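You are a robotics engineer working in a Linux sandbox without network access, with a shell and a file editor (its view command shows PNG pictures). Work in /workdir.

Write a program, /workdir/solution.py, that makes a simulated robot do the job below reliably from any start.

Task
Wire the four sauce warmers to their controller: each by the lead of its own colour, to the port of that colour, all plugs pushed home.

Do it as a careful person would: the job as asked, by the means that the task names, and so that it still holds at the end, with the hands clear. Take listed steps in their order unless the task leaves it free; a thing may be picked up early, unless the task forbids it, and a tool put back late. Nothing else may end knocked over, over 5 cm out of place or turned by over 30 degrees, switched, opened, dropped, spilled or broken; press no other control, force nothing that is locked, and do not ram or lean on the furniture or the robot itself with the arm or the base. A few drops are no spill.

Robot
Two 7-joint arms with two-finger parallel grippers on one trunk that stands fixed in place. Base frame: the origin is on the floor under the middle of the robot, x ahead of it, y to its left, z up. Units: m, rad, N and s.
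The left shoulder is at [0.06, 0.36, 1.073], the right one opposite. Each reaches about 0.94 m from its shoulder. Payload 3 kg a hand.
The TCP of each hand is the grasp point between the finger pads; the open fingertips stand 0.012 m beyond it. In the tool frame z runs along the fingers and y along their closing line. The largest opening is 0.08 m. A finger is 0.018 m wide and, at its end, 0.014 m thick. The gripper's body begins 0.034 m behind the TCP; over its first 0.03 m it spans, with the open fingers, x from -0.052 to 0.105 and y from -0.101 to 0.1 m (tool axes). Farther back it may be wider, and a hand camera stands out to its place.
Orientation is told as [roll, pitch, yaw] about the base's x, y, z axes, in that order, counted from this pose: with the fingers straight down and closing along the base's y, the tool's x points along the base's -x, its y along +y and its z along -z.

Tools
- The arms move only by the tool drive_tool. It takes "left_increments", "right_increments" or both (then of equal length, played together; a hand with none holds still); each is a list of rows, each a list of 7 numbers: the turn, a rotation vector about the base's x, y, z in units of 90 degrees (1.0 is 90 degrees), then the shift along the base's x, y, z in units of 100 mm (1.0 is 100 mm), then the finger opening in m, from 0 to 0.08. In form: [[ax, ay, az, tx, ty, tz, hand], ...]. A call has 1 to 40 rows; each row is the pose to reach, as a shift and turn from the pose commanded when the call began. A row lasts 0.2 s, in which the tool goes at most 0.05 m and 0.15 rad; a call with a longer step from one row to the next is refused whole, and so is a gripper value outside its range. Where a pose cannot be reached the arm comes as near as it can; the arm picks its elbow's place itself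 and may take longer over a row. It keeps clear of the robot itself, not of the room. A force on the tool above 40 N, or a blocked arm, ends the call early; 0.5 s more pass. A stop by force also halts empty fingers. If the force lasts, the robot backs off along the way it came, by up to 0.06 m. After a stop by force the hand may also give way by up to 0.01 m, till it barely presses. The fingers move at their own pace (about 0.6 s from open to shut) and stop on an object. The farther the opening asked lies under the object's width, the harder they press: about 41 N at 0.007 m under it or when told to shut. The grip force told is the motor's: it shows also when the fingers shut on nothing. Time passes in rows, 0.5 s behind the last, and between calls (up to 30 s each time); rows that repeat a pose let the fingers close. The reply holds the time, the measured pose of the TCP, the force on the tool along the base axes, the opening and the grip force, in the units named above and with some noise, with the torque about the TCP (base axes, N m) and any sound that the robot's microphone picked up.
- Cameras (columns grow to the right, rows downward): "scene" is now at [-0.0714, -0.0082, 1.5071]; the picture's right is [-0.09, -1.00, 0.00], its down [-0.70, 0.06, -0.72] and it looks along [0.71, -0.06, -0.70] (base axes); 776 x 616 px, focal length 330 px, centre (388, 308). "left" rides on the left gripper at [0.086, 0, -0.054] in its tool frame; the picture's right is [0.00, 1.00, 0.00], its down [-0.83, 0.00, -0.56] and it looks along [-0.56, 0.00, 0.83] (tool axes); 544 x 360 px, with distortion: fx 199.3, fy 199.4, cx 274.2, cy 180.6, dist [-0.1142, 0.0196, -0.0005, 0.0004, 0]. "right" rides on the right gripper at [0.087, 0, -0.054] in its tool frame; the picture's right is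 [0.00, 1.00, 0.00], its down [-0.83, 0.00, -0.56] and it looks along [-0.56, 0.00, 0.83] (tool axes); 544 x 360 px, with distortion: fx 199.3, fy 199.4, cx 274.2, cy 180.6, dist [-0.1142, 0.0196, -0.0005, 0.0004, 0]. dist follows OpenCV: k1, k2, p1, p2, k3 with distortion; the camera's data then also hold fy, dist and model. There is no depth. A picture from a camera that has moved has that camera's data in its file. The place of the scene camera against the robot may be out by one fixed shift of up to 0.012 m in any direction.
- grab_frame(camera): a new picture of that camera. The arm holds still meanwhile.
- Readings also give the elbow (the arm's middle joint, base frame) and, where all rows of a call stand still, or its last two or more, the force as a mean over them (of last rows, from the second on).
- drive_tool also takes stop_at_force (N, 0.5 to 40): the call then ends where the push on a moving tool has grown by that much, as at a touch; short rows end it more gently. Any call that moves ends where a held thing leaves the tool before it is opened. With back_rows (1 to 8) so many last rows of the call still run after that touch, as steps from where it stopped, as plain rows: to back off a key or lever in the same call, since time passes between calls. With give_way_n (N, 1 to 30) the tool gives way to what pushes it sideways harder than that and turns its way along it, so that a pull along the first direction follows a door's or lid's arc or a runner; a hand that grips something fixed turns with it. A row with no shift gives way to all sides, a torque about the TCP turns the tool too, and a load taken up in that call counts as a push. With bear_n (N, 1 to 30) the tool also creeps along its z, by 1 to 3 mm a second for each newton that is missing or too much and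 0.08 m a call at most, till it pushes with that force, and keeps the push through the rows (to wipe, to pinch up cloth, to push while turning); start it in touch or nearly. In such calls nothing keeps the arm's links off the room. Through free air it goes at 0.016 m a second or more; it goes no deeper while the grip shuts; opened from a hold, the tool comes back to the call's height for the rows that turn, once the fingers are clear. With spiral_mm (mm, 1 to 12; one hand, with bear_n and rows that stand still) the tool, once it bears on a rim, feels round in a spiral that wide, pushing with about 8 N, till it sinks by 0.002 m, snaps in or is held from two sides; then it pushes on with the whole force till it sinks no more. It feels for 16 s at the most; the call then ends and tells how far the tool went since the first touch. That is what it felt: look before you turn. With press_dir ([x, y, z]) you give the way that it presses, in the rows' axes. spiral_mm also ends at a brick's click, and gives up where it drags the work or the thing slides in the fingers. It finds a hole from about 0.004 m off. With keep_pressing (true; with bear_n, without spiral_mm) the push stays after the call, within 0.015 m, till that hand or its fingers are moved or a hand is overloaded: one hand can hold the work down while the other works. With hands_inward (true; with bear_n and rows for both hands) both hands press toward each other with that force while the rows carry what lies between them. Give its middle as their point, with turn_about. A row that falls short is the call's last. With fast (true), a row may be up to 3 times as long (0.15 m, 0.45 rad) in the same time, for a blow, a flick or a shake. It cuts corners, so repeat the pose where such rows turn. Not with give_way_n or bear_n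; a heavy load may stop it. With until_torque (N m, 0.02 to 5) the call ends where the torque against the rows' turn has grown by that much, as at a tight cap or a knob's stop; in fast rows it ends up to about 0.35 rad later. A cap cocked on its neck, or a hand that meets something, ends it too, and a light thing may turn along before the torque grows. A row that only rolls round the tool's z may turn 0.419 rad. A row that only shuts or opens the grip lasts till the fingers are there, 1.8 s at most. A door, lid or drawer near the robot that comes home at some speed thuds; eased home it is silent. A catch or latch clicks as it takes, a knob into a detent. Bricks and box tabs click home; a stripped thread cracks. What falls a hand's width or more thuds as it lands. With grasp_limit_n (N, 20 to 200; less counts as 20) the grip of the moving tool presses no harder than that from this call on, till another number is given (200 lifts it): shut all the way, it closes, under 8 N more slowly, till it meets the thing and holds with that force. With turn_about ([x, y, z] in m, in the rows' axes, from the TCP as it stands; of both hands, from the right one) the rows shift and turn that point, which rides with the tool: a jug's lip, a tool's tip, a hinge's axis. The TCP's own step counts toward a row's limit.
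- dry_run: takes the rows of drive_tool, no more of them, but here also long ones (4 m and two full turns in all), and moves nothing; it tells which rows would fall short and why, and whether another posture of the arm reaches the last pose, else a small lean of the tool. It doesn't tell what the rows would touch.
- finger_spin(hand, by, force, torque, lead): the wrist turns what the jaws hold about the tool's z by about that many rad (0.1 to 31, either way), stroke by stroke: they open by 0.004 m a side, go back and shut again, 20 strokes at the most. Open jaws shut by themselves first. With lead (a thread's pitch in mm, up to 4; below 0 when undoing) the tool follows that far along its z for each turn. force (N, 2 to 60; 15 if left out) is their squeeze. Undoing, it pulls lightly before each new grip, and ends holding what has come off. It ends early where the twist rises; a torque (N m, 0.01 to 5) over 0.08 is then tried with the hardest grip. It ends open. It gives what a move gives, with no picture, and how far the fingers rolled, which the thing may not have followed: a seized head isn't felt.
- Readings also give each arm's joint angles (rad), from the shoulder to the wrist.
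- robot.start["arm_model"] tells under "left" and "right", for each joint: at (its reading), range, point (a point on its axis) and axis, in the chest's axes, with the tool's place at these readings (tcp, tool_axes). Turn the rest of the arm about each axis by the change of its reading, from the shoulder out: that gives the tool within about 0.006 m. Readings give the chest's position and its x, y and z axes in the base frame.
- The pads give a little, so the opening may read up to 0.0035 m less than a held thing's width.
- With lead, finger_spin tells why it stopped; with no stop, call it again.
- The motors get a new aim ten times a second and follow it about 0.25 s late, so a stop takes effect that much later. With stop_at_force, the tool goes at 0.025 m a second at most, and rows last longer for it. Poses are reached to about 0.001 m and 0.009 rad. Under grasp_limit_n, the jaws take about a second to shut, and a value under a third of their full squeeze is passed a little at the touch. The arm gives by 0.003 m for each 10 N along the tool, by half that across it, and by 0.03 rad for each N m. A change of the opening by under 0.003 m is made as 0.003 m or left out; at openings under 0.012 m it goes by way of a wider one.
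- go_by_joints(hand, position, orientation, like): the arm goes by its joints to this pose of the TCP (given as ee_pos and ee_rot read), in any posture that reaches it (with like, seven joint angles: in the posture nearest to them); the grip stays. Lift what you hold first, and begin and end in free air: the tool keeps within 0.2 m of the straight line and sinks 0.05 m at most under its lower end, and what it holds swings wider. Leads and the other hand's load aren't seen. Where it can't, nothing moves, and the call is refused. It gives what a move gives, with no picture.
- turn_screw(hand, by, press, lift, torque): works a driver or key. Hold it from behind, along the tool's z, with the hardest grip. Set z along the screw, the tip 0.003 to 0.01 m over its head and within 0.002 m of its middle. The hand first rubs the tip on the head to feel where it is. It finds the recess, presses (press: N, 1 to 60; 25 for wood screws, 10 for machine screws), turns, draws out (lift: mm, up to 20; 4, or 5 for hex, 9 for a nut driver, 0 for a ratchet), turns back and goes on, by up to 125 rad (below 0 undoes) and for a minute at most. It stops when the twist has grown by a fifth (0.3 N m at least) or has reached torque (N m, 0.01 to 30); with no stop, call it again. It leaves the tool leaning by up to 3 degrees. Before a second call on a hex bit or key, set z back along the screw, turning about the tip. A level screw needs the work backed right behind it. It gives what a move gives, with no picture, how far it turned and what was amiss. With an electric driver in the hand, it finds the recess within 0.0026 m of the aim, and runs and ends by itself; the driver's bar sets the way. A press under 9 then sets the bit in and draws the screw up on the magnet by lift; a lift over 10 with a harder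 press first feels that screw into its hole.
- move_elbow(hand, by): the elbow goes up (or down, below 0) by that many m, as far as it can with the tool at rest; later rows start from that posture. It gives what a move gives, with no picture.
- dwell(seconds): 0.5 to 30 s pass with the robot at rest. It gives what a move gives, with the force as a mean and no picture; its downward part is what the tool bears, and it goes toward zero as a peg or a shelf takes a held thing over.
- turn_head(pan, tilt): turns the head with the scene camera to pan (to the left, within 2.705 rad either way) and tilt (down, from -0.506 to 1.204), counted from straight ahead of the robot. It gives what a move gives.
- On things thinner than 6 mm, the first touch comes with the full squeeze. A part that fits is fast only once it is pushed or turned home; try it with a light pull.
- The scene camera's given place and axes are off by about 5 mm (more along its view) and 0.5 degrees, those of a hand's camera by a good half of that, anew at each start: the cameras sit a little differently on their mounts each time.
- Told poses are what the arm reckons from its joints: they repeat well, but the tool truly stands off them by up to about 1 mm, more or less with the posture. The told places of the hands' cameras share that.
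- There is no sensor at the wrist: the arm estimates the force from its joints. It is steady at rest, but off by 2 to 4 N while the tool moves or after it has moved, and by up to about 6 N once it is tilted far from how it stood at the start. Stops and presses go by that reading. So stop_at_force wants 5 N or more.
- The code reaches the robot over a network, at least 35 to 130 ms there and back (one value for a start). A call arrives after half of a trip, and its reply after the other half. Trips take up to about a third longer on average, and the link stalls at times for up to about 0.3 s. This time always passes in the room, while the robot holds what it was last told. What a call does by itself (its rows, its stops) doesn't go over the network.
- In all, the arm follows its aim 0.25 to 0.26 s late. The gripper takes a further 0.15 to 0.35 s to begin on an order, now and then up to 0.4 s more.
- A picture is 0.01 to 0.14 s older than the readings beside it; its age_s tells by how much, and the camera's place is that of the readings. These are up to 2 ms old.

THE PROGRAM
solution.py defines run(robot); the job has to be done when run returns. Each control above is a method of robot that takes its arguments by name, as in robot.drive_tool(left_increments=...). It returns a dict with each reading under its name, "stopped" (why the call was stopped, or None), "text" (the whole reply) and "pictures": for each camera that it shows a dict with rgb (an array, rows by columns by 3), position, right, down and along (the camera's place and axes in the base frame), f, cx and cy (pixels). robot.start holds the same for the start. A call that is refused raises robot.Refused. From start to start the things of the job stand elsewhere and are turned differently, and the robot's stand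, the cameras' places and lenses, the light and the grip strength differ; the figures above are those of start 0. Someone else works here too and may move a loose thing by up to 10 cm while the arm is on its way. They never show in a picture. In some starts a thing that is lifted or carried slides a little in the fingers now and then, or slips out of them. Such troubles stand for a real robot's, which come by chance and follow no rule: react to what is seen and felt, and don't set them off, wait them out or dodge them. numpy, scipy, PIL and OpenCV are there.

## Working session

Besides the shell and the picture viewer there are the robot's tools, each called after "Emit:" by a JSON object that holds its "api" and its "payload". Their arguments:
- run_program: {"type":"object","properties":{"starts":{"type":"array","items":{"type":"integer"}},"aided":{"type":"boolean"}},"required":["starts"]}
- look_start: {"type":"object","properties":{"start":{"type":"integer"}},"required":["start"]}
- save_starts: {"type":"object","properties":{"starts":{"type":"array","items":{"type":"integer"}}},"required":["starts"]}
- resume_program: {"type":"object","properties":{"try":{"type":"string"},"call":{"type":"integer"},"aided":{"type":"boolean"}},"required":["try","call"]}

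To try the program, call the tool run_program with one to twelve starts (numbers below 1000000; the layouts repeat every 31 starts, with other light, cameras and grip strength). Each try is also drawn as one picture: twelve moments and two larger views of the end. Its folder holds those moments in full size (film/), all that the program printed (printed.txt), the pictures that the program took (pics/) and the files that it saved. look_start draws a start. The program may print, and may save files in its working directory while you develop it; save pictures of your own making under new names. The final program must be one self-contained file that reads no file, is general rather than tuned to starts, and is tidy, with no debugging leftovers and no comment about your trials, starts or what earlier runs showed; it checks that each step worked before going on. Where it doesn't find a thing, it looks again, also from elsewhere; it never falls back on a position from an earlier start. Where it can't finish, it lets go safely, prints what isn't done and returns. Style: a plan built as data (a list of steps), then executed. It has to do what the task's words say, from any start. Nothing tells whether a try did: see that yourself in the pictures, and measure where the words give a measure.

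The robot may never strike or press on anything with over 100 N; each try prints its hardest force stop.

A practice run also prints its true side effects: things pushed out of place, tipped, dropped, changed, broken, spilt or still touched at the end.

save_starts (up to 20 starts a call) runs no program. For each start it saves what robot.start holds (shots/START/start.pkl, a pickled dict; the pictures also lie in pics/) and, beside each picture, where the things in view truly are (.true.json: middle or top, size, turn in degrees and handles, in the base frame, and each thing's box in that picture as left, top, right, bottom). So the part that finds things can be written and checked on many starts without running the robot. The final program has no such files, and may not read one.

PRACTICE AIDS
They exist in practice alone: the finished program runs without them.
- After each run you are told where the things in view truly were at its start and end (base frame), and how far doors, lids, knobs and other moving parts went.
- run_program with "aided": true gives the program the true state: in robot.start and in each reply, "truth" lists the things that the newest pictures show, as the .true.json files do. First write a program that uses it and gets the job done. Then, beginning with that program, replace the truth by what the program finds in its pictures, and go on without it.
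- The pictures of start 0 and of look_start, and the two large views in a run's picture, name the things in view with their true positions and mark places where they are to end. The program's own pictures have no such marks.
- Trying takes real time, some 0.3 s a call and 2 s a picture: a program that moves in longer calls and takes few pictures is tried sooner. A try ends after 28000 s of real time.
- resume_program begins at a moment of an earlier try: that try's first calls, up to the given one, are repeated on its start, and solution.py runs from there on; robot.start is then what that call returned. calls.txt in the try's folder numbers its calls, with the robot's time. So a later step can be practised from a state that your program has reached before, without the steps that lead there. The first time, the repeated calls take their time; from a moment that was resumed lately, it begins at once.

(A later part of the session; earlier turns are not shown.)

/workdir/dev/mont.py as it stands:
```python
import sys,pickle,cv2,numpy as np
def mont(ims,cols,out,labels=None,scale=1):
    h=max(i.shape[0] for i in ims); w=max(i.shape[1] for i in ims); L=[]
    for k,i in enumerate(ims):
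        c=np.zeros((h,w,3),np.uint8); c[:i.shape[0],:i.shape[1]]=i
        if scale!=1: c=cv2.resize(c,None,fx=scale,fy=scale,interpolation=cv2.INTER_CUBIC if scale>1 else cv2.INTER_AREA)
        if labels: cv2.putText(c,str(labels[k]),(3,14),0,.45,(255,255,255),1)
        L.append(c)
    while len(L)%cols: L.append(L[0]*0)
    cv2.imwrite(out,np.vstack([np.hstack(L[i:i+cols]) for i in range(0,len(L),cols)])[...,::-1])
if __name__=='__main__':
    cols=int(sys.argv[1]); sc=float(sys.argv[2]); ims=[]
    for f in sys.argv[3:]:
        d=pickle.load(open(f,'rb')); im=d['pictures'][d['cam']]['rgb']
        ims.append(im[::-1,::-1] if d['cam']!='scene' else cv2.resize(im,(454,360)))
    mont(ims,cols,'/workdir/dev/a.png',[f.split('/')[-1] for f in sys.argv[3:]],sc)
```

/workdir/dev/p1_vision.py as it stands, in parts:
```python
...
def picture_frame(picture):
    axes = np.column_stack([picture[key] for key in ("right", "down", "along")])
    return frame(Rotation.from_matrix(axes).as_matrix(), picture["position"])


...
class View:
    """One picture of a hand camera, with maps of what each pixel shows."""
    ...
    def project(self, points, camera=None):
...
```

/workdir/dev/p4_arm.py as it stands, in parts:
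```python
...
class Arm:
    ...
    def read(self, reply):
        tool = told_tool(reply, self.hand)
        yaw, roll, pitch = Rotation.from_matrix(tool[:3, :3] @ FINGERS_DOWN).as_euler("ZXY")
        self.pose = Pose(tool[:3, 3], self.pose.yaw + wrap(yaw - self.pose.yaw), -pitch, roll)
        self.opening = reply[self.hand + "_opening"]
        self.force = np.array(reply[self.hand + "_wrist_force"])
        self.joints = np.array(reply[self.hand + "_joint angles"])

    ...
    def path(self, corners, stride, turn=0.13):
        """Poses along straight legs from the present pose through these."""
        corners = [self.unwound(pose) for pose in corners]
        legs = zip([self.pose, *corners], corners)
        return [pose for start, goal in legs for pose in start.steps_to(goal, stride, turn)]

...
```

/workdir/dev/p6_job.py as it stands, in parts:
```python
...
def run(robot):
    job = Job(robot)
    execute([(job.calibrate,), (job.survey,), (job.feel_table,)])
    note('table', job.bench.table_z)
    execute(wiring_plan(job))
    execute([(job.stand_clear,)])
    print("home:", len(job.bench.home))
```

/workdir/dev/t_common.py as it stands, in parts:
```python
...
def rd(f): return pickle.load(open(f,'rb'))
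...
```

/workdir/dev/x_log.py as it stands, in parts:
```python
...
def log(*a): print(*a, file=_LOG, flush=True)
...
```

Emit:
{"api": "run_program", "payload": {"starts": [0,1,2,3,5,8,9,12,16,17,20,26], "aided": true}}

```text
start 0: the program ran to its end; ended at 1749 s after 1167 calls; force stops 1, the hardest at 40 N; side effects: sw controller was pushed out of place; picture: runs/015_start0/film.png
truly, at the start (base frame, m): red lead middle [0.65, -0.385, 0.742]; red plug middle [0.612, -0.239, 0.746], turned -68.0 degrees; red plug middle [0.655, -0.234, 0.746], turned 11.0 degrees; yellow lead middle [0.64, 0.295, 0.742]; yellow plug middle [0.623, 0.145, 0.747], turned -90.0 degrees; yellow plug middle [0.665, 0.146, 0.746], turned 74.0 degrees; green lead middle [0.717, -0.239, 0.742]; green plug middle [0.628, -0.117, 0.746], turned -128.0 degrees; green plug middle [0.667, -0.097, 0.746], turned 28.0 degrees; blue lead middle [0.612, 0.151, 0.742]; blue plug middle [0.668, 0.011, 0.746], turned 163.0 degrees; blue plug middle [0.706, 0.033, 0.746], turned 130.0 degrees; gravy warmer middle [0.851, 0.295, 0.808], turned -84.0 degrees; curry warmer middle [0.86, 0.14, 0.808], turned -90.0 degrees
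truly, at the end (base frame, m): red lead middle [0.572, -0.259, 0.666]; red plug middle [0.554, -0.261, 0.409], turned -96.0 degrees; red plug middle [0.713, -0.243, 0.792], turned -133.0 degrees; yellow lead middle [0.59, -0.079, 0.795]; yellow plug middle [0.746, 0.123, 0.774], turned -113.0 degrees; yellow plug middle [0.517, -0.246, 0.77], turned -28.0 degrees; green lead middle [0.742, -0.355, 0.769]; green plug middle [0.839, -0.237, 0.774], turned 27.0 degrees; green plug middle [0.64, -0.294, 0.774], turned 124.0 degrees; blue lead middle [0.707, -0.346, 0.772]; blue plug middle [0.885, -0.364, 0.775], turned -110.0 degrees; blue plug middle [0.704, -0.271, 0.748], turned -25.0 degrees; warmer controller middle [0.605, -0.197, 0.769], turned -20.0 degrees
Trouble: no plug is home in the red warmer
Trouble: no plug is home in the red warmer
Trouble: the green port isn't in sight
Trouble: the blue port isn't in sight
home: 7

start 1: the program ran to its end; ended at 1346 s after 783 calls; force stops 2, the hardest at 40 N; side effects: none; picture: runs/015_start1/film.png
truly, at the start (base frame, m): red lead middle [0.583, -0.134, 0.742]; red plug middle [0.557, 0.015, 0.746], turned -73.0 degrees; red plug middle [0.601, 0.016, 0.746], turned 6.0 degrees; yellow lead middle [0.555, 0.298, 0.743]; yellow plug middle [0.541, 0.145, 0.746], turned 118.0 degrees; yellow plug middle [0.584, 0.152, 0.746], turned -115.0 degrees; green lead middle [0.786, -0.21, 0.742]; green plug middle [0.679, -0.104, 0.746], turned -42.0 degrees; green plug middle [0.714, -0.078, 0.746], turned -141.0 degrees; blue lead middle [0.62, 0.242, 0.743]; blue plug middle [0.634, 0.095, 0.746], turned -3.0 degrees; blue plug middle [0.677, 0.1, 0.746], turned 25.0 degrees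; gravy warmer middle [0.782, 0.329, 0.808], turned -85.0 degrees; curry warmer middle [0.81, 0.19, 0.808], turned -90.0 degrees; warmer controller middle [0.827, 0.004, 0.771], turned -85.0 degrees; pesto warmer middle [0.899, -0.186, 0.808], turned -101.0 degrees
truly, at the end (base frame, m): red lead middle [0.601, 0.152, 0.752]; red plug middle [0.703, 0.321, 0.773], turned 8.0 degrees; red plug middle [0.748, 0.019, 0.774], turned 32.0 degrees; yellow lead middle [0.599, 0.118, 0.757]; yellow plug middle [0.73, 0.19, 0.774], turned 179.0 degrees; yellow plug middle [0.743, 0.062, 0.774], turned -179.0 degrees; green lead middle [0.681, -0.184, 0.758]; green plug middle [0.756, -0.069, 0.773], turned 50.0 degrees; green plug middle [0.817, -0.141, 0.774], turned -114.0 degrees; blue lead middle [0.695, -0.184, 0.759]; blue plug middle [0.753, -0.026, 0.774], turned -160.0 degrees; blue plug middle [0.83, -0.327, 0.773], turned 149.0 degrees; gravy warmer middle [0.782, 0.329, 0.808], turned -85.0 degrees
home: 8

start 2: the program ran to its end; ended at 2197 s after 1560 calls; force stops 0; side effects: sw controller tipped; sw controller was pushed out of place; picture: runs/015_start2/film.png
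truly, at the start (base frame, m): red lead middle [0.58, -0.286, 0.742]; red plug middle [0.555, -0.137, 0.746], turned -74.0 degrees; red plug middle [0.599, -0.137, 0.746], turned 5.0 degrees; yellow lead middle [0.504, 0.263, 0.739]; yellow plug middle [0.545, 0.118, 0.746], turned -135.0 degrees; yellow plug middle [0.585, 0.136, 0.746], turned -154.0 degrees; green lead middle [0.692, -0.2, 0.742]; green plug middle [0.648, -0.056, 0.746], turned -147.0 degrees; green plug middle [0.692, -0.049, 0.746], turned 8.0 degrees; blue lead middle [0.617, 0.224, 0.742]; blue plug middle [0.67, 0.083, 0.746], turned -139.0 degrees; blue plug middle [0.709, 0.104, 0.746], turned 0.0 degrees; gravy warmer middle [0.764, 0.326, 0.808], turned -90.0 degrees; curry warmer middle [0.817, 0.183, 0.808], turned -91.0 degrees; pesto warmer middle [0.831, -0.195, 0.808], turned -90.0 degrees; cream warmer middle [0.864, -0.344, 0.808], turned -99.0 degrees
truly, at the end (base frame, m): red lead middle [0.523, 0.283, 0.666]; red plug middle [0.488, 0.275, 0.425], turned -25.0 degrees; red plug middle [0.685, 0.326, 0.774], turned 132.0 degrees; yellow lead middle [0.555, -0.093, 0.697]; yellow plug middle [0.507, -0.075, 0.463], turned -72.0 degrees; yellow plug middle [0.712, -0.085, 0.783], turned -106.0 degrees; green lead middle [0.56, -0.179, 0.745]; green plug middle [0.751, -0.183, 0.774], turned -33.0 degrees; green plug middle [0.581, -0.061, 0.782], turned 41.0 degrees; blue lead middle [0.612, -0.149, 0.763]; blue plug middle [0.646, -0.063, 0.747], turned -94.0 degrees; blue plug middle [0.624, -0.081, 0.756], turned 17.0 degrees; gravy warmer middle [0.764, 0.326, 0.808], turned -90.0 degrees; cream warmer middle [0.803, -0.328, 0.808], turned -151.0 degrees
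Trouble: no plug is home in the yellow warmer
Trouble: no plug is home in the red warmer
Trouble: no plug is home in the yellow warmer
Trouble: the green port isn't in sight
Trouble: the blue port isn't in sight
Trouble: no plug is home in the blue warmer
home: 6

start 3: the program ran to its end; ended at 2790 s after 1751 calls; force stops 1, the hardest at 40 N; side effects: none; picture: runs/015_start3/film.png
truly, at the start (base frame, m): red lead middle [0.58, -0.224, 0.742]; red plug middle [0.576, -0.073, 0.746], turned -18.0 degrees; red plug middle [0.62, -0.079, 0.746], turned -3.0 degrees; yellow lead middle [0.529, 0.227, 0.717]; yellow plug middle [0.591, 0.095, 0.747], turned -57.0 degrees; yellow plug middle [0.627, 0.122, 0.746], turned -110.0 degrees; green lead middle [0.695, -0.243, 0.742]; green plug middle [0.675, -0.094, 0.746], turned -156.0 degrees; green plug middle [0.719, -0.094, 0.746], turned -1.0 degrees; blue lead middle [0.69, 0.144, 0.742]; blue plug middle [0.624, 0.008, 0.746], turned 124.0 degrees; blue plug middle [0.666, -0.005, 0.746], turned -4.0 degrees; pesto warmer middle [0.847, -0.235, 0.808], turned -84.0 degrees; curry warmer middle [0.86, 0.141, 0.808], turned -87.0 degrees; cream warmer middle [0.857, -0.379, 0.808], turned -86.0 degrees; gravy warmer middle [0.852, 0.284, 0.808], turned -91.0 degrees
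truly, at the end (base frame, m): red lead middle [0.539, -0.052, 0.709]; red plug middle [0.704, -0.043, 0.774], turned 6.0 degrees; red plug middle [0.597, -0.114, 0.747], turned -88.0 degrees; yellow lead middle [0.616, 0.073, 0.76]; yellow plug middle [0.781, 0.138, 0.774], turned 146.0 degrees; yellow plug middle [0.698, 0.001, 0.774], turned -82.0 degrees; green lead middle [0.624, -0.24, 0.753]; green plug middle [0.717, -0.13, 0.773], turned 49.0 degrees; green plug middle [0.768, -0.244, 0.774], turned -82.0 degrees; blue lead middle [0.6, 0.03, 0.758]; blue plug middle [0.708, -0.086, 0.774], turned 84.0 degrees; blue plug middle [0.544, 0.1, 0.605], turned 133.0 degrees
Trouble: no plug is home in the red warmer
Trouble: no plug is home in the blue warmer
Trouble: no plug is home in the red warmer
Trouble: no plug is home in the blue warmer
home: 6

start 5: the program ran to its end; ended at 2976 s after 1966 calls; force stops 0; side effects: none; picture: runs/015_start5/film.png
truly, at the start (base frame, m): red lead middle [0.599, -0.232, 0.743]; red plug middle [0.594, -0.072, 0.746], turned 36.0 degrees; red plug middle [0.623, -0.095, 0.746], turned 9.0 degrees; yellow lead middle [0.641, 0.227, 0.742]; yellow plug middle [0.695, 0.085, 0.746], turned 121.0 degrees; yellow plug middle [0.733, 0.108, 0.746], turned -174.0 degrees; green lead middle [0.662, -0.169, 0.743]; green plug middle [0.671, -0.02, 0.746], turned -177.0 degrees; green plug middle [0.715, -0.027, 0.746], turned 129.0 degrees; blue lead middle [0.668, 0.318, 0.743]; blue plug middle [0.67, 0.16, 0.748], turned 1.0 degrees; blue plug middle [0.725, 0.183, 0.746], turned -97.0 degrees; pesto warmer middle [0.829, -0.082, 0.808], turned -88.0 degrees; cream warmer middle [0.869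, -0.267, 0.808], turned -107.0 degrees; curry warmer middle [0.837, 0.284, 0.808], turned -83.0 degrees
truly, at the end (base frame, m): red lead middle [0.533, -0.183, 0.51]; red plug middle [0.537, -0.179, 0.248], turned -102.0 degrees; red plug middle [0.574, -0.164, 0.751], turned -71.0 degrees; yellow lead middle [0.649, 0.188, 0.752]; yellow plug middle [0.777, 0.271, 0.773], turned -177.0 degrees; yellow plug middle [0.797, 0.156, 0.773], turned -99.0 degrees; green lead middle [0.71, -0.061, 0.759]; green plug middle [0.82, 0.026, 0.773], turned -160.0 degrees; green plug middle [0.752, -0.083, 0.775], turned -10.0 degrees; blue lead middle [0.654, 0.089, 0.752]; blue plug middle [0.59, 0.026, 0.749], turned 171.0 degrees; blue plug middle [0.81, 0.069, 0.773], turned 115.0 degrees
Trouble: no plug is home in the red port
Trouble: no plug is home in the red warmer
Trouble: no plug is home in the blue warmer
Trouble: no plug is home in the red port
Trouble: no plug is home in the red warmer
Trouble: the right arm fell short
Trouble: no plug is home in the blue warmer
home: 5

start 8: the program ran to its end; ended at 2859 s after 1680 calls; force stops 2, the hardest at 40 N; side effects: none; picture: runs/015_start8/film.png
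truly, at the start (base frame, m): red lead middle [0.551, -0.364, 0.742]; red plug middle [0.53, -0.215, 0.746], turned -75.0 degrees; red plug middle [0.574, -0.215, 0.746], turned 4.0 degrees; yellow lead middle [0.545, 0.157, 0.742]; yellow plug middle [0.543, 0.005, 0.746], turned 48.0 degrees; yellow plug middle [0.586, 0.012, 0.746], turned 100.0 degrees; green lead middle [0.625, -0.258, 0.742]; green plug middle [0.569, -0.115, 0.746], turned 107.0 degrees; green plug middle [0.613, -0.113, 0.746], turned 74.0 degrees; blue lead middle [0.626, 0.128, 0.742]; blue plug middle [0.653, -0.018, 0.746], turned -52.0 degrees; blue plug middle [0.696, -0.008, 0.746], turned 106.0 degrees; curry warmer middle [0.815, 0.081, 0.808], turned -96.0 degrees; gravy warmer middle [0.829, 0.243, 0.808], turned -81.0 degrees
truly, at the end (base frame, m): red lead middle [0.654, 0.107, 0.757]; red plug middle [0.8, 0.231, 0.773], turned 101.0 degrees; red plug middle [0.743, -0.066, 0.774], turned 37.0 degrees; yellow lead middle [0.606, 0.025, 0.752]; yellow plug middle [0.736, 0.088, 0.774], turned -160.0 degrees; yellow plug middle [0.75, -0.023, 0.774], turned 164.0 degrees; green lead middle [0.581, -0.214, 0.751]; green plug middle [0.688, -0.3, 0.774], turned 6.0 degrees; green plug middle [0.729, -0.153, 0.773], turned -77.0 degrees; blue lead middle [0.69, -0.271, 0.781]; blue plug middle [0.868, -0.393, 0.774], turned -86.0 degrees; blue plug middle [0.736, -0.11, 0.774], turned 105.0 degrees; pesto warmer middle [0.768, -0.302, 0.808], turned -92.0 degrees
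Trouble: no plug is home in the red warmer
Trouble: no plug is home in the blue port
Trouble: no plug is home in the blue warmer
home: 8

start 9: the program ran to its end; ended at 2879 s after 1706 calls; force stops 0; side effects: none; picture: runs/015_start9/film.png
truly, at the start (base frame, m): red lead middle [0.575, -0.273, 0.742]; red plug middle [0.617, -0.128, 0.746], turned -14.0 degrees; red plug middle [0.657, -0.146, 0.746], turned -17.0 degrees; yellow lead middle [0.7, 0.199, 0.743]; yellow plug middle [0.627, 0.068, 0.746], turned -136.0 degrees; yellow plug middle [0.668, 0.051, 0.746], turned 167.0 degrees; green lead middle [0.699, -0.206, 0.742]; green plug middle [0.671, -0.055, 0.746], turned 103.0 degrees; green plug middle [0.714, -0.061, 0.746], turned 64.0 degrees; blue lead middle [0.746, 0.3, 0.744]; blue plug middle [0.692, 0.157, 0.746], turned -90.0 degrees; blue plug middle [0.739, 0.151, 0.746], turned 148.0 degrees; pesto warmer middle [0.807, -0.142, 0.808], turned -91.0 degrees; curry warmer middle [0.839, 0.241, 0.808], turned -87.0 degrees; gravy warmer middle [0.828, 0.401, 0.808], turned -73.0 degrees; cream warmer middle [0.873, -0.308, 0.808], turned -103.0 degrees
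truly, at the end (base frame, m): red lead middle [0.638, 0.124, 0.778]; red plug middle [0.682, 0.306, 0.774], turned -31.0 degrees; red plug middle [0.803, 0.052, 0.774], turned 78.0 degrees; yellow lead middle [0.687, 0.088, 0.758]; yellow plug middle [0.758, 0.237, 0.774], turned 173.0 degrees; yellow plug middle [0.795, 0.095, 0.774], turned -132.0 degrees; green lead middle [0.652, -0.059, 0.762]; green plug middle [0.728, -0.141, 0.775], turned -176.0 degrees; green plug middle [0.817, -0.035, 0.773], turned -11.0 degrees; blue lead middle [0.627, 0.057, 0.725]; blue plug middle [0.81, 0.008, 0.774], turned 99.0 degrees; blue plug middle [0.532, 0.078, 0.542], turned 21.0 degrees; gravy warmer middle [0.75, 0.351, 0.808], turned -57.0 degrees
Trouble: no plug is home in the green warmer
Trouble: no plug is home in the blue port
Trouble: no plug is home in the blue warmer
Trouble: no plug is home in the blue warmer
home: 7

start 12: the program ran to its end; ended at 1352 s after 899 calls; force stops 1, the hardest at 40 N; side effects: none; picture: runs/015_start12/film.png
truly, at the start (base frame, m): red lead middle [0.639, -0.091, 0.742]; red plug middle [0.655, 0.043, 0.746], turned 127.0 degrees; red plug middle [0.699, 0.05, 0.746], turned 63.0 degrees; yellow lead middle [0.526, 0.247, 0.742]; yellow plug middle [0.542, 0.097, 0.746], turned -173.0 degrees; yellow plug middle [0.584, 0.108, 0.746], turned -157.0 degrees; green lead middle [0.667, -0.23, 0.742]; green plug middle [0.67, -0.079, 0.746], turned 178.0 degrees; green plug middle [0.713, -0.087, 0.746], turned -10.0 degrees; blue lead middle [0.6, 0.314, 0.742]; blue plug middle [0.65, 0.172, 0.746], turned -140.0 degrees; blue plug middle [0.689, 0.192, 0.746], turned -1.0 degrees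; pesto warmer middle [0.813, -0.132, 0.808], turned -89.0 degrees; cream warmer middle [0.865, -0.283, 0.808], turned -90.0 degrees; gravy warmer middle [0.81, 0.385, 0.808], turned -90.0 degrees; curry warmer middle [0.826, 0.239, 0.808], turned -90.0 degrees
truly, at the end (base frame, m): red lead middle [0.638, 0.208, 0.768]; red plug middle [0.73, 0.385, 0.774], turned -157.0 degrees; red plug middle [0.715, 0.039, 0.773], turned 76.0 degrees; yellow lead middle [0.593, 0.161, 0.761]; yellow plug middle [0.697, 0.202, 0.773], turned -174.0 degrees; yellow plug middle [0.704, 0.082, 0.774], turned 157.0 degrees; green lead middle [0.59, -0.092, 0.752]; green plug middle [0.739, -0.046, 0.774], turned 74.0 degrees; green plug middle [0.734, -0.134, 0.774], turned 155.0 degrees; blue lead middle [0.57, 0.13, 0.76]; blue plug middle [0.727, -0.003, 0.774], turned -96.0 degrees; blue plug middle [0.543, 0.25, 0.754], turned -23.0 degrees; gravy warmer middle [0.81, 0.385, 0.808], turned -90.0 degrees; curry warmer middle [0.775, 0.22, 0.808], turned -77.0 degrees
Trouble: no plug is home in the blue warmer
Trouble: no plug is home in the blue warmer
home: 7

start 16: the program ran to its end; ended at 4727 s after 2375 calls; force stops 6, the hardest at 40 N; side effects: sw blue lead a on the floor; sw blue lead b on the floor; sw controller was pushed out of place; picture: runs/015_start16/film.png
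truly, at the start (base frame, m): red lead middle [0.603, -0.103, 0.755]; red plug middle [0.616, 0.041, 0.746], turned -3.0 degrees; red plug middle [0.653, 0.04, 0.746], turned -22.0 degrees; yellow lead middle [0.587, 0.348, 0.743]; yellow plug middle [0.532, 0.206, 0.746], turned 118.0 degrees; yellow plug middle [0.575, 0.197, 0.746], turned -114.0 degrees; green lead middle [0.681, -0.218, 0.742]; green plug middle [0.644, -0.073, 0.746], turned -122.0 degrees; green plug middle [0.686, -0.067, 0.746], turned 117.0 degrees; blue lead middle [0.629, 0.297, 0.743]; blue plug middle [0.633, 0.15, 0.746], turned -163.0 degrees; blue plug middle [0.677, 0.151, 0.746], turned 175.0 degrees; pesto warmer middle [0.8, -0.139, 0.808], turned -96.0 degrees; cream warmer middle [0.809, -0.29, 0.808], turned -102.0 degrees; curry warmer middle [0.841, 0.226, 0.808], turned -84.0 degrees; warmer controller middle [0.781, 0.044, 0.771], turned -92.0 degrees
truly, at the end (base frame, m): red lead middle [0.601, 0.238, 0.752]; red plug middle [0.795, 0.363, 0.774], turned -60.0 degrees; red plug middle [0.585, 0.063, 0.748], turned 99.0 degrees; yellow lead middle [0.706, 0.385, 0.77]; yellow plug middle [0.569, 0.325, 0.749], turned -157.0 degrees; yellow plug middle [0.738, 0.266, 0.773], turned 47.0 degrees; green lead middle [0.556, -0.129, 0.748]; green plug middle [0.643, 0.001, 0.746], turned -116.0 degrees; green plug middle [0.721, -0.131, 0.774], turned 100.0 degrees; blue lead middle [0.449, 0.357, 0.003]; blue plug middle [0.567, 0.525, 0.006], turned 59.0 degrees; blue plug middle [0.237, 0.385, 0.006], turned 98.0 degrees; warmer controller middle [0.683, 0.18, 0.771], turned -172.0 degrees; cream warmer middle [0.809, -0.29, 0.808], turned -102.0 degrees
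Trouble: no plug is home in the yellow warmer
Trouble: no plug is home in the red port
Trouble: no plug is home in the green port
Trouble: no plug is home in the blue port
Trouble: no plug is home in the blue warmer
Trouble: the yellow port isn't in sight
Trouble: the yellow warmer isn't in sight
Trouble: no plug is home in the yellow warmer
Trouble: the red port isn't in sight
Trouble: no plug is home in the red port
Trouble: the green port isn't in sight
Trouble: no plug is home in the green port
Trouble: the blue port isn't in sight
Trouble: no plug is home in the blue port
Trouble: no plug is home in the blue warmer
home: 3

start 17: the program ran to its end; ended at 2471 s after 1445 calls; force stops 0; side effects: none; picture: runs/015_start17/film.png
truly, at the start (base frame, m): red lead middle [0.571, -0.223, 0.743]; red plug middle [0.537, -0.076, 0.746], turned 141.0 degrees; red plug middle [0.581, -0.073, 0.746], turned -178.0 degrees; yellow lead middle [0.673, 0.256, 0.742]; yellow plug middle [0.655, 0.106, 0.746], turned -177.0 degrees; yellow plug middle [0.699, 0.107, 0.746], turned -33.0 degrees; green lead middle [0.638, -0.28, 0.743]; green plug middle [0.667, -0.133, 0.746], turned -122.0 degrees; green plug middle [0.71, -0.145, 0.746], turned -36.0 degrees; blue lead middle [0.758, 0.083, 0.742]; blue plug middle [0.667, -0.037, 0.746], turned -64.0 degrees; blue plug middle [0.706, -0.058, 0.746], turned -87.0 degrees; curry warmer middle [0.792, 0.133, 0.809], turned -84.0 degrees; pesto warmer middle [0.822, -0.244, 0.808], turned -94.0 degrees; gravy warmer middle [0.812, 0.284, 0.808], turned -80.0 degrees; cream warmer middle [0.851, -0.409, 0.808], turned -111.0 degrees
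truly, at the end (base frame, m): red lead middle [0.577, -0.112, 0.767]; red plug middle [0.533, -0.249, 0.746], turned -151.0 degrees; red plug middle [0.763, -0.025, 0.773], turned 47.0 degrees; yellow lead middle [0.605, 0.042, 0.753]; yellow plug middle [0.771, 0.018, 0.773], turned -103.0 degrees; yellow plug middle [0.727, 0.102, 0.775], turned 163.0 degrees; green lead middle [0.612, -0.157, 0.75]; green plug middle [0.743, -0.238, 0.774], turned -3.0 degrees; green plug middle [0.747, -0.111, 0.773], turned -74.0 degrees; blue lead middle [0.728, 0.037, 0.743]; blue plug middle [0.653, -0.052, 0.746], turned -151.0 degrees; blue plug middle [0.734, -0.132, 0.747], turned -127.0 degrees; gravy warmer middle [0.812, 0.284, 0.808], turned -80.0 degrees; cream warmer middle [0.851, -0.409, 0.808], turned -111.0 degrees
Trouble: no plug is home in the red warmer
Trouble: no plug is home in the blue port
Trouble: no plug is home in the blue warmer
Trouble: no plug is home in the red warmer
Trouble: no plug is home in the blue port
Trouble: no plug is home in the blue warmer
home: 5

start 20: the program ran to its end; ended at 2018 s after 1264 calls; force stops 3, the hardest at 40 N; side effects: none; picture: runs/015_start20/film.png
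truly, at the start (base frame, m): red lead middle [0.63, -0.097, 0.742]; red plug middle [0.606, 0.03, 0.746], turned 167.0 degrees; red plug middle [0.643, 0.054, 0.746], turned 92.0 degrees; yellow lead middle [0.609, 0.279, 0.742]; yellow plug middle [0.554, 0.152, 0.746], turned 34.0 degrees; yellow plug middle [0.591, 0.126, 0.746], turned 55.0 degrees; green lead middle [0.673, -0.266, 0.742]; green plug middle [0.653, -0.124, 0.746], turned 162.0 degrees; green plug middle [0.696, -0.114, 0.746], turned 88.0 degrees; blue lead middle [0.672, 0.377, 0.742]; blue plug middle [0.657, 0.227, 0.746], turned -170.0 degrees; blue plug middle [0.701, 0.229, 0.746], turned -26.0 degrees; gravy warmer middle [0.833, 0.402, 0.808], turned -67.0 degrees; cream warmer middle [0.808, -0.294, 0.808], turned -98.0 degrees; curry warmer middle [0.867, 0.229, 0.808], turned -85.0 degrees; pesto warmer middle [0.864, -0.139, 0.808], turned -98.0 degrees
truly, at the end (base frame, m): red lead middle [0.645, 0.237, 0.758]; red plug middle [0.759, 0.371, 0.774], turned -33.0 degrees; red plug middle [0.746, 0.091, 0.774], turned -91.0 degrees; yellow lead middle [0.644, 0.29, 0.772]; yellow plug middle [0.764, 0.236, 0.774], turned 142.0 degrees; yellow plug middle [0.525, 0.286, 0.746], turned 151.0 degrees; green lead middle [0.634, -0.087, 0.75]; green plug middle [0.786, -0.127, 0.774], turned -147.0 degrees; green plug middle [0.736, 0.004, 0.773], turned -68.0 degrees; blue lead middle [0.606, 0.161, 0.756]; blue plug middle [0.584, 0.203, 0.753], turned 171.0 degrees; blue plug middle [0.741, 0.048, 0.774], turned -110.0 degrees; cream warmer middle [0.808, -0.294, 0.808], turned -98.0 degrees; gravy warmer middle [0.833, 0.402, 0.808], turned -67.0 degrees
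Trouble: no plug is home in the blue warmer
Trouble: no plug is home in the yellow warmer
Trouble: no plug is home in the blue warmer
home: 6

start 26: the program ran to its end; ended at 1581 s after 1139 calls; force stops 0; side effects: none; picture: runs/015_start26/film.png
truly, at the start (base frame, m): red lead middle [0.54, -0.151, 0.742]; red plug middle [0.567, -0.003, 0.746], turned -22.0 degrees; red plug middle [0.609, -0.017, 0.746], turned -14.0 degrees; yellow lead middle [0.565, 0.214, 0.742]; yellow plug middle [0.534, 0.066, 0.746], turned 177.0 degrees; yellow plug middle [0.578, 0.063, 0.746], turned -38.0 degrees; green lead middle [0.591, -0.235, 0.742]; green plug middle [0.622, -0.087, 0.746], turned -176.0 degrees; green plug middle [0.663, -0.102, 0.746], turned -20.0 degrees; blue lead middle [0.657, 0.275, 0.742]; blue plug middle [0.638, 0.125, 0.746], turned -167.0 degrees; blue plug middle [0.682, 0.126, 0.746], turned -28.0 degrees; pesto warmer middle [0.762, -0.19, 0.808], turned -94.0 degrees; curry warmer middle [0.789, 0.19, 0.808], turned -97.0 degrees; warmer controller middle [0.773, 0.007, 0.771], turned -87.0 degrees; cream warmer middle [0.92, -0.315, 0.808], turned -95.0 degrees
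truly, at the end (base frame, m): red lead middle [0.637, 0.186, 0.755]; red plug middle [0.809, 0.322, 0.774], turned -69.0 degrees; red plug middle [0.706, 0.027, 0.774], turned 48.0 degrees; yellow lead middle [0.526, 0.077, 0.662]; yellow plug middle [0.486, 0.085, 0.421], turned -126.0 degrees; yellow plug middle [0.706, 0.07, 0.774], turned -112.0 degrees; green lead middle [0.557, -0.11, 0.753]; green plug middle [0.682, -0.184, 0.774], turned -94.0 degrees; green plug middle [0.707, -0.062, 0.774], turned 60.0 degrees; blue lead middle [0.696, -0.117, 0.785]; blue plug middle [0.84, -0.307, 0.774], turned -99.0 degrees; blue plug middle [0.706, -0.017, 0.774], turned -90.0 degrees; pesto warmer middle [0.762, -0.19, 0.808], turned -94.0 degrees
Trouble: no plug is home in the yellow warmer
Trouble: no plug is home in the yellow warmer
Trouble: the right arm fell short
home: 7
```

```bash
cd /workdir/runs && cat 015_start*/log.txt | grep TROUBLE | sed -E 's/TROUBLE the [a-z]+ (port|warmer) //; s/ @.*//; s/(yellow|red|green|blue)/C/g; s/(left|right)/H/' | cut -c1-90 | sort | uniq -c | sort -rn; grep -v "^  #" 015_start1/log.txt | grep -v "^   push\|^box\|err" | cut -c1-170 | head -75
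```

```text
    106 found no loose C plug
     52 the fingers didn't get behind the C plug
     51 the H hand met something on its way down
     42 the C plug can't be reached
     24 the C lead is caught
     21 the fingers met something beside the C lead
     21 the C port isn't in sight
     19 the fingers met something beside the C plug
     13 the fingers didn't shut on the C plug
      8 the C plug isn't where it was
      5 the plug doesn't go into the C warmer
      2 the plug doesn't go into the C port
      2 the C plug isn't properly in the fingers
      1 the H arm fell short
      1 the C warmer isn't in sight
STEP calibrate @0 p0
STEP survey @19 p8
STEP feel_table @23 p10
table 0.7404 @27 p10
STEP connect the yellow port @27 p10
fetch the yellow port yellow[583.5 151.5 746.9] y270 p-0.0 yellow[539.9 144.8 746.9] y273 p0.0 | 0.0000 left yellow[583.5 151.5 746.9] y270 p-0.0 G(a0 u0.00 t0.30 r0.00 c
hover yellow[584.9 151.3 744.4] y269 p7.1 0.7746 @40 p14
hold [ 2.1  0.  -9.1] 0.0120 @43 p14
slip -0.0013 0.0120 @50 p17
probe 0.0000 [-0.4 -0.1 -0.5] @52 p17
seat the yellow port 0.0028 @66 p18
STEP connect the yellow warmer @66 p18
fetch the yellow warmer yellow[507.  118.8 746.9] y273 p0.0 | 0.0000 left yellow[507.  118.8 746.9] y273 p0.0 G(a0 u0.00 t0.30 r0.00 c1) @75 p21
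hover yellow[509.7 119.1 741.9] y273 p7.4 0.6944 @79 p22
hold [ 2.9 -0.  -9. ] 0.0120 @82 p22
slip -0.0007 0.0120 @89 p25
probe 0.0000 [-0.9 -0.5 -0.1] @91 p25
seat the yellow warmer 0.0026 @105 p26
STEP connect the red port @105 p26
fetch the red port red[599.8  15.6 746.9] y92 p-0.0 red[556.3  14.3 746.9] y91 p-0.0 | 0.0000 left red[599.8  15.6 746.9] y92 p-0.0 G(a0 u0.00 t0.30 r0.00 c1) @114 p29
hover red[601.2  15.9 745.1] y92 p1.3 0.9167 @118 p30
hold [ 2.6 -0.  -9.2] 0.0120 @121 p30
slip -0.0006 0.0120 @128 p33
probe 0.0000 [ 0.4  0.1 -0.2] @130 p33
probe -0.0030 [ 0.7 -0.1  0.7] @137 p33
probe 0.0030 [-0.5  0.7  0.3] @143 p33
seat the red port 0.0010 @158 p34
STEP connect the red warmer @158 p34
fetch the red warmer red[555.4  14.9 746.9] y92 p-0.0 | 0.0000 left red[555.4  14.9 746.9] y92 p-0.0 G(a0 u0.00 t0.30 r0.00 c1) @167 p37
hover red[557.2  15.3 744.5] y92 p1.6 0.7606 @171 p38
hold [ 2.8  0.  -8.5] 0.0122 @174 p38
slip -0.0015 0.0120 @181 p41
probe 0.0000 [-0.2 -0.2  0.5] @183 p41
seat the red warmer 0.0022 @198 p42
STEP connect the green port @198 p42
fetch the green port green[715.5 -77.4 746.9] y127 p0.1 green[ 680.2 -103.9  746.9] y126 p0.1 | 0.6450 right green[715.5 -77.4 746.9] y127 p0.1 G(a0 u0.00 t0.00 r-0.23 c1
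hover green[715.5 -77.1 747.9] y127 p2.7 0.9437 @211 p46
hold [  0.5   0.  -13.6] 0.0118 @214 p46
TROUBLE the green port the right hand met something on its way down @218 p47
put green[693.5 -37.9 746.9] y5 p0.0 @218 p47
fetch the green port green[672.  -41.1 746.9] y44 p0.0 green[608.7 -56.9 746.9] y116 p-0.0 | 0.0000 right green[672.  -41.1 746.9] y44 p0.0 G(a0 u0.00 t0.30 r0.00 c1) @23
hover green[671.3 -41.1 750.2] y43 p-1.1 0.7465 @238 p51
opening 0.0170 @241 p51
TROUBLE the green port the fingers didn't shut on the green plug @242 p51
fetch the green port green[671.7 -40.4 746.9] y44 p0.0 green[608.9 -56.8 746.9] y117 p0.1 | 0.1500 right green[671.7 -40.4 746.9] y44 p0.0 G(a0 u0.00 t0.15 r0.00 c1) @252
hover green[670.9 -40.4 750.1] y43 p-6.2 0.7465 @256 p55
opening 0.0172 @259 p55
TROUBLE the green port the fingers didn't shut on the green plug @260 p55
fetch the green port green[671.4 -40.5 746.9] y45 p0.0 green[608.3 -56.9 746.9] y116 p0.1 | 0.1750 right green[671.4 -40.5 746.9] y45 p0.0 G(a-5 u0.00 t0.30 r0.00 c1) @27
pinch 0.0300 right P[671. -81. 751.] y148 t0.00 r0.00 7 G(a0 u0.00 t0.00 r0.00 c-1) @272 p58
pinched 0.0020 @276 p58
put green[648.5 -80.5 746.9] y86 p0.0 @276 p58
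straighten [ 0.6 -0.4 -0.7  2.6 -0.3  0.9  0.1] [-0.  -0.3 -0.1  2.6 -0.   0.9 -0.1] @290 p60
fetch the green port green[605.1 -49.8 746.9] y91 p-0.1 | 0.1757 right green[605.1 -49.8 746.9] y91 p-0.1 G(a-5 u0.00 t0.30 r0.00 c1) @295 p61
hover green[605.4 -49.4 747.2] y91 p-0.3 0.9296 @299 p62
hold [ 7.8 -0.  -8. ] 0.0122 @302 p62
slip -0.0003 0.0122 @309 p65
probe 0.0000 [-0.3  0.8  0.7] @311 p65
seat the green port 0.0009 @326 p66
STEP connect the green warmer @326 p66
fetch the green warmer green[711.8 -82.6 746.9] y295 p-0.1 | 1.4272 right green[711.8 -82.6 746.9] y295 p-0.1 G(a0 u0.22 t0.15 r0.12 c5) @335 p69
hover green[711.5 -82.7 747.8] y295 p1.4 0.7361 @339 p70
TROUBLE the green warmer the fingers met something beside the green plug @341 p70
fetch the green warmer green[712.  -81.9 746.9] y295 p-0.1 | 1.5245 right green[712.  -81.9 746.9] y295 p-0.1 G(a-5 u0.22 t0.15 r0.12 c5) @350 p73
hover green[711.1 -81.9 748.8] y296 p-1.3 0.7222 @354 p74
TROUBLE the green warmer the fingers met something beside the green plug @356 p74
fetch the green warmer green[712.8 -81.5 746.9] y295 p-0.1 | 1.7813 right green[712.8 -81.5 746.9] y295 p-0.1 G(a-10 u0.45 t0.30 r0.12 c1) @365 p77
rake P[722. -57. 758.] y19 t0.30 r0.00 0.0450 0.0062 @365 p77
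TROUBLE the green warmer the fingers didn't get behind the green plug @368 p77
fetch the green warmer green[712.4 -81.8 746.9] y295 p-0.1 | 1.6573 right green[712.4 -81.8 746.9] y295 p-0.1 G(a-5 u0.45 t0.30 r0.12 c1) @377 p80
hover green[711.9 -81.8 749.7] y295 p-6.8 0.6620 @381 p81
opening 0.0031 @384 p81
TROUBLE the green warmer the fingers didn't shut on the green plug @385 p81
fetch the green warmer green[729.8 -77.3 746.9] y291 p-0.0 | 3.7656 right green[729.8 -77.3 746.9] y291 p-0.0 G(a10 u-0.45 t0.00 r0.23 c1) @394 p84
rake P[736. -50. 760.] y34 t0.30 r-0.17 0.0450 0.0047 @394 p84
```

```bash
cd /workdir/runs && python3 - <<'E'
import glob,re
n=0
for f in sorted(glob.glob('015_start*/log.txt')):
    L=open(f).read().split('\n'); k=0
    for i,l in enumerate(L):
        if 'way down' in l:
            j=i-1
            while not re.match(r'  #\d+ \[',L[j]): j-=1
            m=j-1
            while not re.match(r'  #\d+ \[',L[m]): m-=1
            g=lambda s:re.sub(r"op .*?\{","{",re.sub(r'^  #\d+ \[[^\]]*\] ','',s))[:88]
            k+=1
            if k<=2: print(f[4:11],l[12:24],g(L[j]),'<<',re.findall(r'F \[[^\]]*\]',L[m]))
E
grep -h "haul stop" 015_start*/log.txt | head -40 | cut -c10-45 | paste - - - -
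```

```text
start0/ red warmer t r8 [0.591, -0.2447, 0.8136] [0.0, 0.0, -0.663] F [-2.0, -0.2, 1.8] {'stop_at_force': 8.0 << ['F [-1.2, -1.0, 1.2]']
start1/ green port t r18 [0.7355, -0.0679, 0.8441] [0.002, 0.0, 0.086] F [-0.1, 1.3, 1.3] {'stop_at_force': 8 << ['F [1.7, -3.4, -4.1]']
start16 red warmer t l9 [0.5824, 0.0906, 0.8126] [-0.004, -0.3, 0.005] F [-0.2, -0.9, 2.0] {'stop_at_force':  << ['F [-1.5, -0.4, 2.2]']
start16 red warmer t l9 [0.5835, 0.091, 0.8128] [-0.002, -0.298, 0.017] F [0.2, -0.6, 1.9] {'stop_at_force':  << ['F [0.2, 1.0, 2.1]']
start2/ red warmer t l20 [0.6852, 0.1648, 0.8725] [-0.021, -0.3, 0.049] F [1.9, -4.3, 4.1] {'stop_at_force':  << ['F [3.3, -4.1, 2.2]']
start3/ blue warmer  l7 [0.6918, -0.0563, 0.89] [0.005, -0.009, -2.641] F [-0.4, 0.9, 0.5] {'stop_at_force':  << ['F [7.3, 1.9, -10.7]']
 [ 6.7  0.8 -2.1] 0.0030 @661 p156	 [ 4.3 -0.2 -2.2] 0.0030 @662 p156	 [ 3.5 -3.4 -3.6] 0.0030 @692 p159	 [ 5.2 -3.3 -7.8] 0.0030 @693 p159
 [ 4.6 -4.6 -4.8] 0.0030 @695 p159	 [ 4.8  2.  -5.5] 0.0024 @859 p192	 [ 3.1  1.9 -7.2] 0.0024 @860 p192	 [ 5.1  1.1 -4.3] 0.0024 @862 p192
 [ 7.4  0.8 -9.3] 0.0024 @863 p192	 [ 6.2  3.  -4.2] 0.0030 @896 p201	 [ 6.2  0.9 -0.5] 0.0030 @898 p201	 [ 5.7  2.  -1.5] 0.0030 @899 p201
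 [ 5.   0.2 -6.7] 0.0030 @900 p201	 [ 5.   1.6 -6.7] 0.0024 @932 p210	 [ 4.9  2.7 -6.4] 0.0024 @934 p210	 [ 2.1  3.  -4.4] 0.0000 @967 p219
 [ 1.1 -0.1 -5.4] 0.0000 @968 p219	 [-0.4  2.2 -6.1] 0.0000 @969 p219	 [  6.4   1.6 -12.9] 0.0000 @970 p21	 [ 2.2 -0.6 -5.8] 0.0000 @972 p219
 [  8.1   2.2 -10.5] 0.0000 @973 p21	 [ 4.7 -0.4 -2.8] 0.0024 @1032 p238	 [ 6.4 -0.3 -9.5] 0.0024 @1033 p238	 [  3.8   0.2 -13.8] 0.0024 @1035 p2
 [ 4.8  0.1 -7. ] 0.0020 @415 p87	 [ 7.7  1.4 -3.4] 0.0020 @417 p87	 [ 3.  -2.7 -4.6] 0.0030 @532 p113	 [ 6.1 -2.6 -7.2] 0.0031 @533 p113
 [ 5.9 -1.1 -3.4] 0.0030 @535 p113	 [ 6.6  0.4 -6.8] 0.0032 @535 p100	 [ 6.5 -0.3 -3.8] 0.0032 @537 p100	 [ 5.9 -0.9 -6.2] 0.0028 @90 p25
 [ 4.2  1.4 -3.5] 0.0028 @92 p25	 [ 2.4 -2.1 -4.3] 0.0028 @93 p25	 [ 5.6 -0.6 -2.4] 0.0028 @129 p34	 [ 3.5 -0.6 -2. ] 0.0028 @130 p34
 [ 6.   0.2 -5. ] 0.0028 @131 p34	 [-0.1  0.8 -6. ] 0.0000 @155 p37	 [ 2.   1.3 -8.5] 0.0000 @156 p37	 [-1.   1.1 -4.4] 0.0118 @635 p93
```

```bash
cd /workdir/dev && cat > seq.py <<'E'
# python3 seq.py rundir [first last N] : top views of each survey
from t_common import *
import re,os
def tops(run,lo=0,hi=9999,N=12,res=.0021):
    fs=[f for f in sorted(glob.glob('/workdir/runs/'+run+'/p[0-9]*.pkl')) if lo<=int(re.findall(r'/p(\d+)',f)[0])<=hi]
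    X,Y=np.meshgrid(np.arange(.88,.44,-res),np.arange(.5,-.5,-res),indexing='ij'); P=np.dstack([X,Y,0*X+.744])
    cur={}; out=[]; lab=[]; last=None
    for f in fs:
        d=rd(f); h=d['cam']
        if h=='scene': continue
        pos=d[h+'_ee_pos']
        if abs(pos[2]-.98)>.015 or abs(d[h+'_ee_rot'][1])>.1 or abs(pos[1])>.25: continue
        v=View.__new__(View); v.picture=d['pictures'][h]; v.camera=picture_frame(v.picture)
        uv=v.project(P).astype(np.float32); cur[h]=cv2.remap(v.picture['rgb'],uv[...,0],uv[...,1],cv2.INTER_CUBIC)
        if len(cur)==2:
            im=np.where((Y>0)[...,None],cur['left'],cur['right']); cur={}
            small=cv2.GaussianBlur(im[50:200].astype(np.float32),(0,0),1.5); small=small[...,0]-small[...,2]+abs(small[...,0]-small[...,1])
            if last is None or np.mean(abs(small-last)>25)>.004: out.append((255*(im/255.)**.8).astype(np.uint8)); lab.append(run[4:]+' '+os.path.basename(f)[:4]); last=small
            if len(out)>=N: break
    return out,lab
if __name__=='__main__':
    O=[];L=[]
    for a in sys.argv[1:]:
        p=a.split(':'); o,l=tops(p[0],*map(int,p[1:])); O+=o; L+=l
    mont(O,4,'/workdir/dev/a.png',L)
E
python3 seq.py 015_start0:0:999:12 015_start2:0:999:12
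```

```text
(no output)
```

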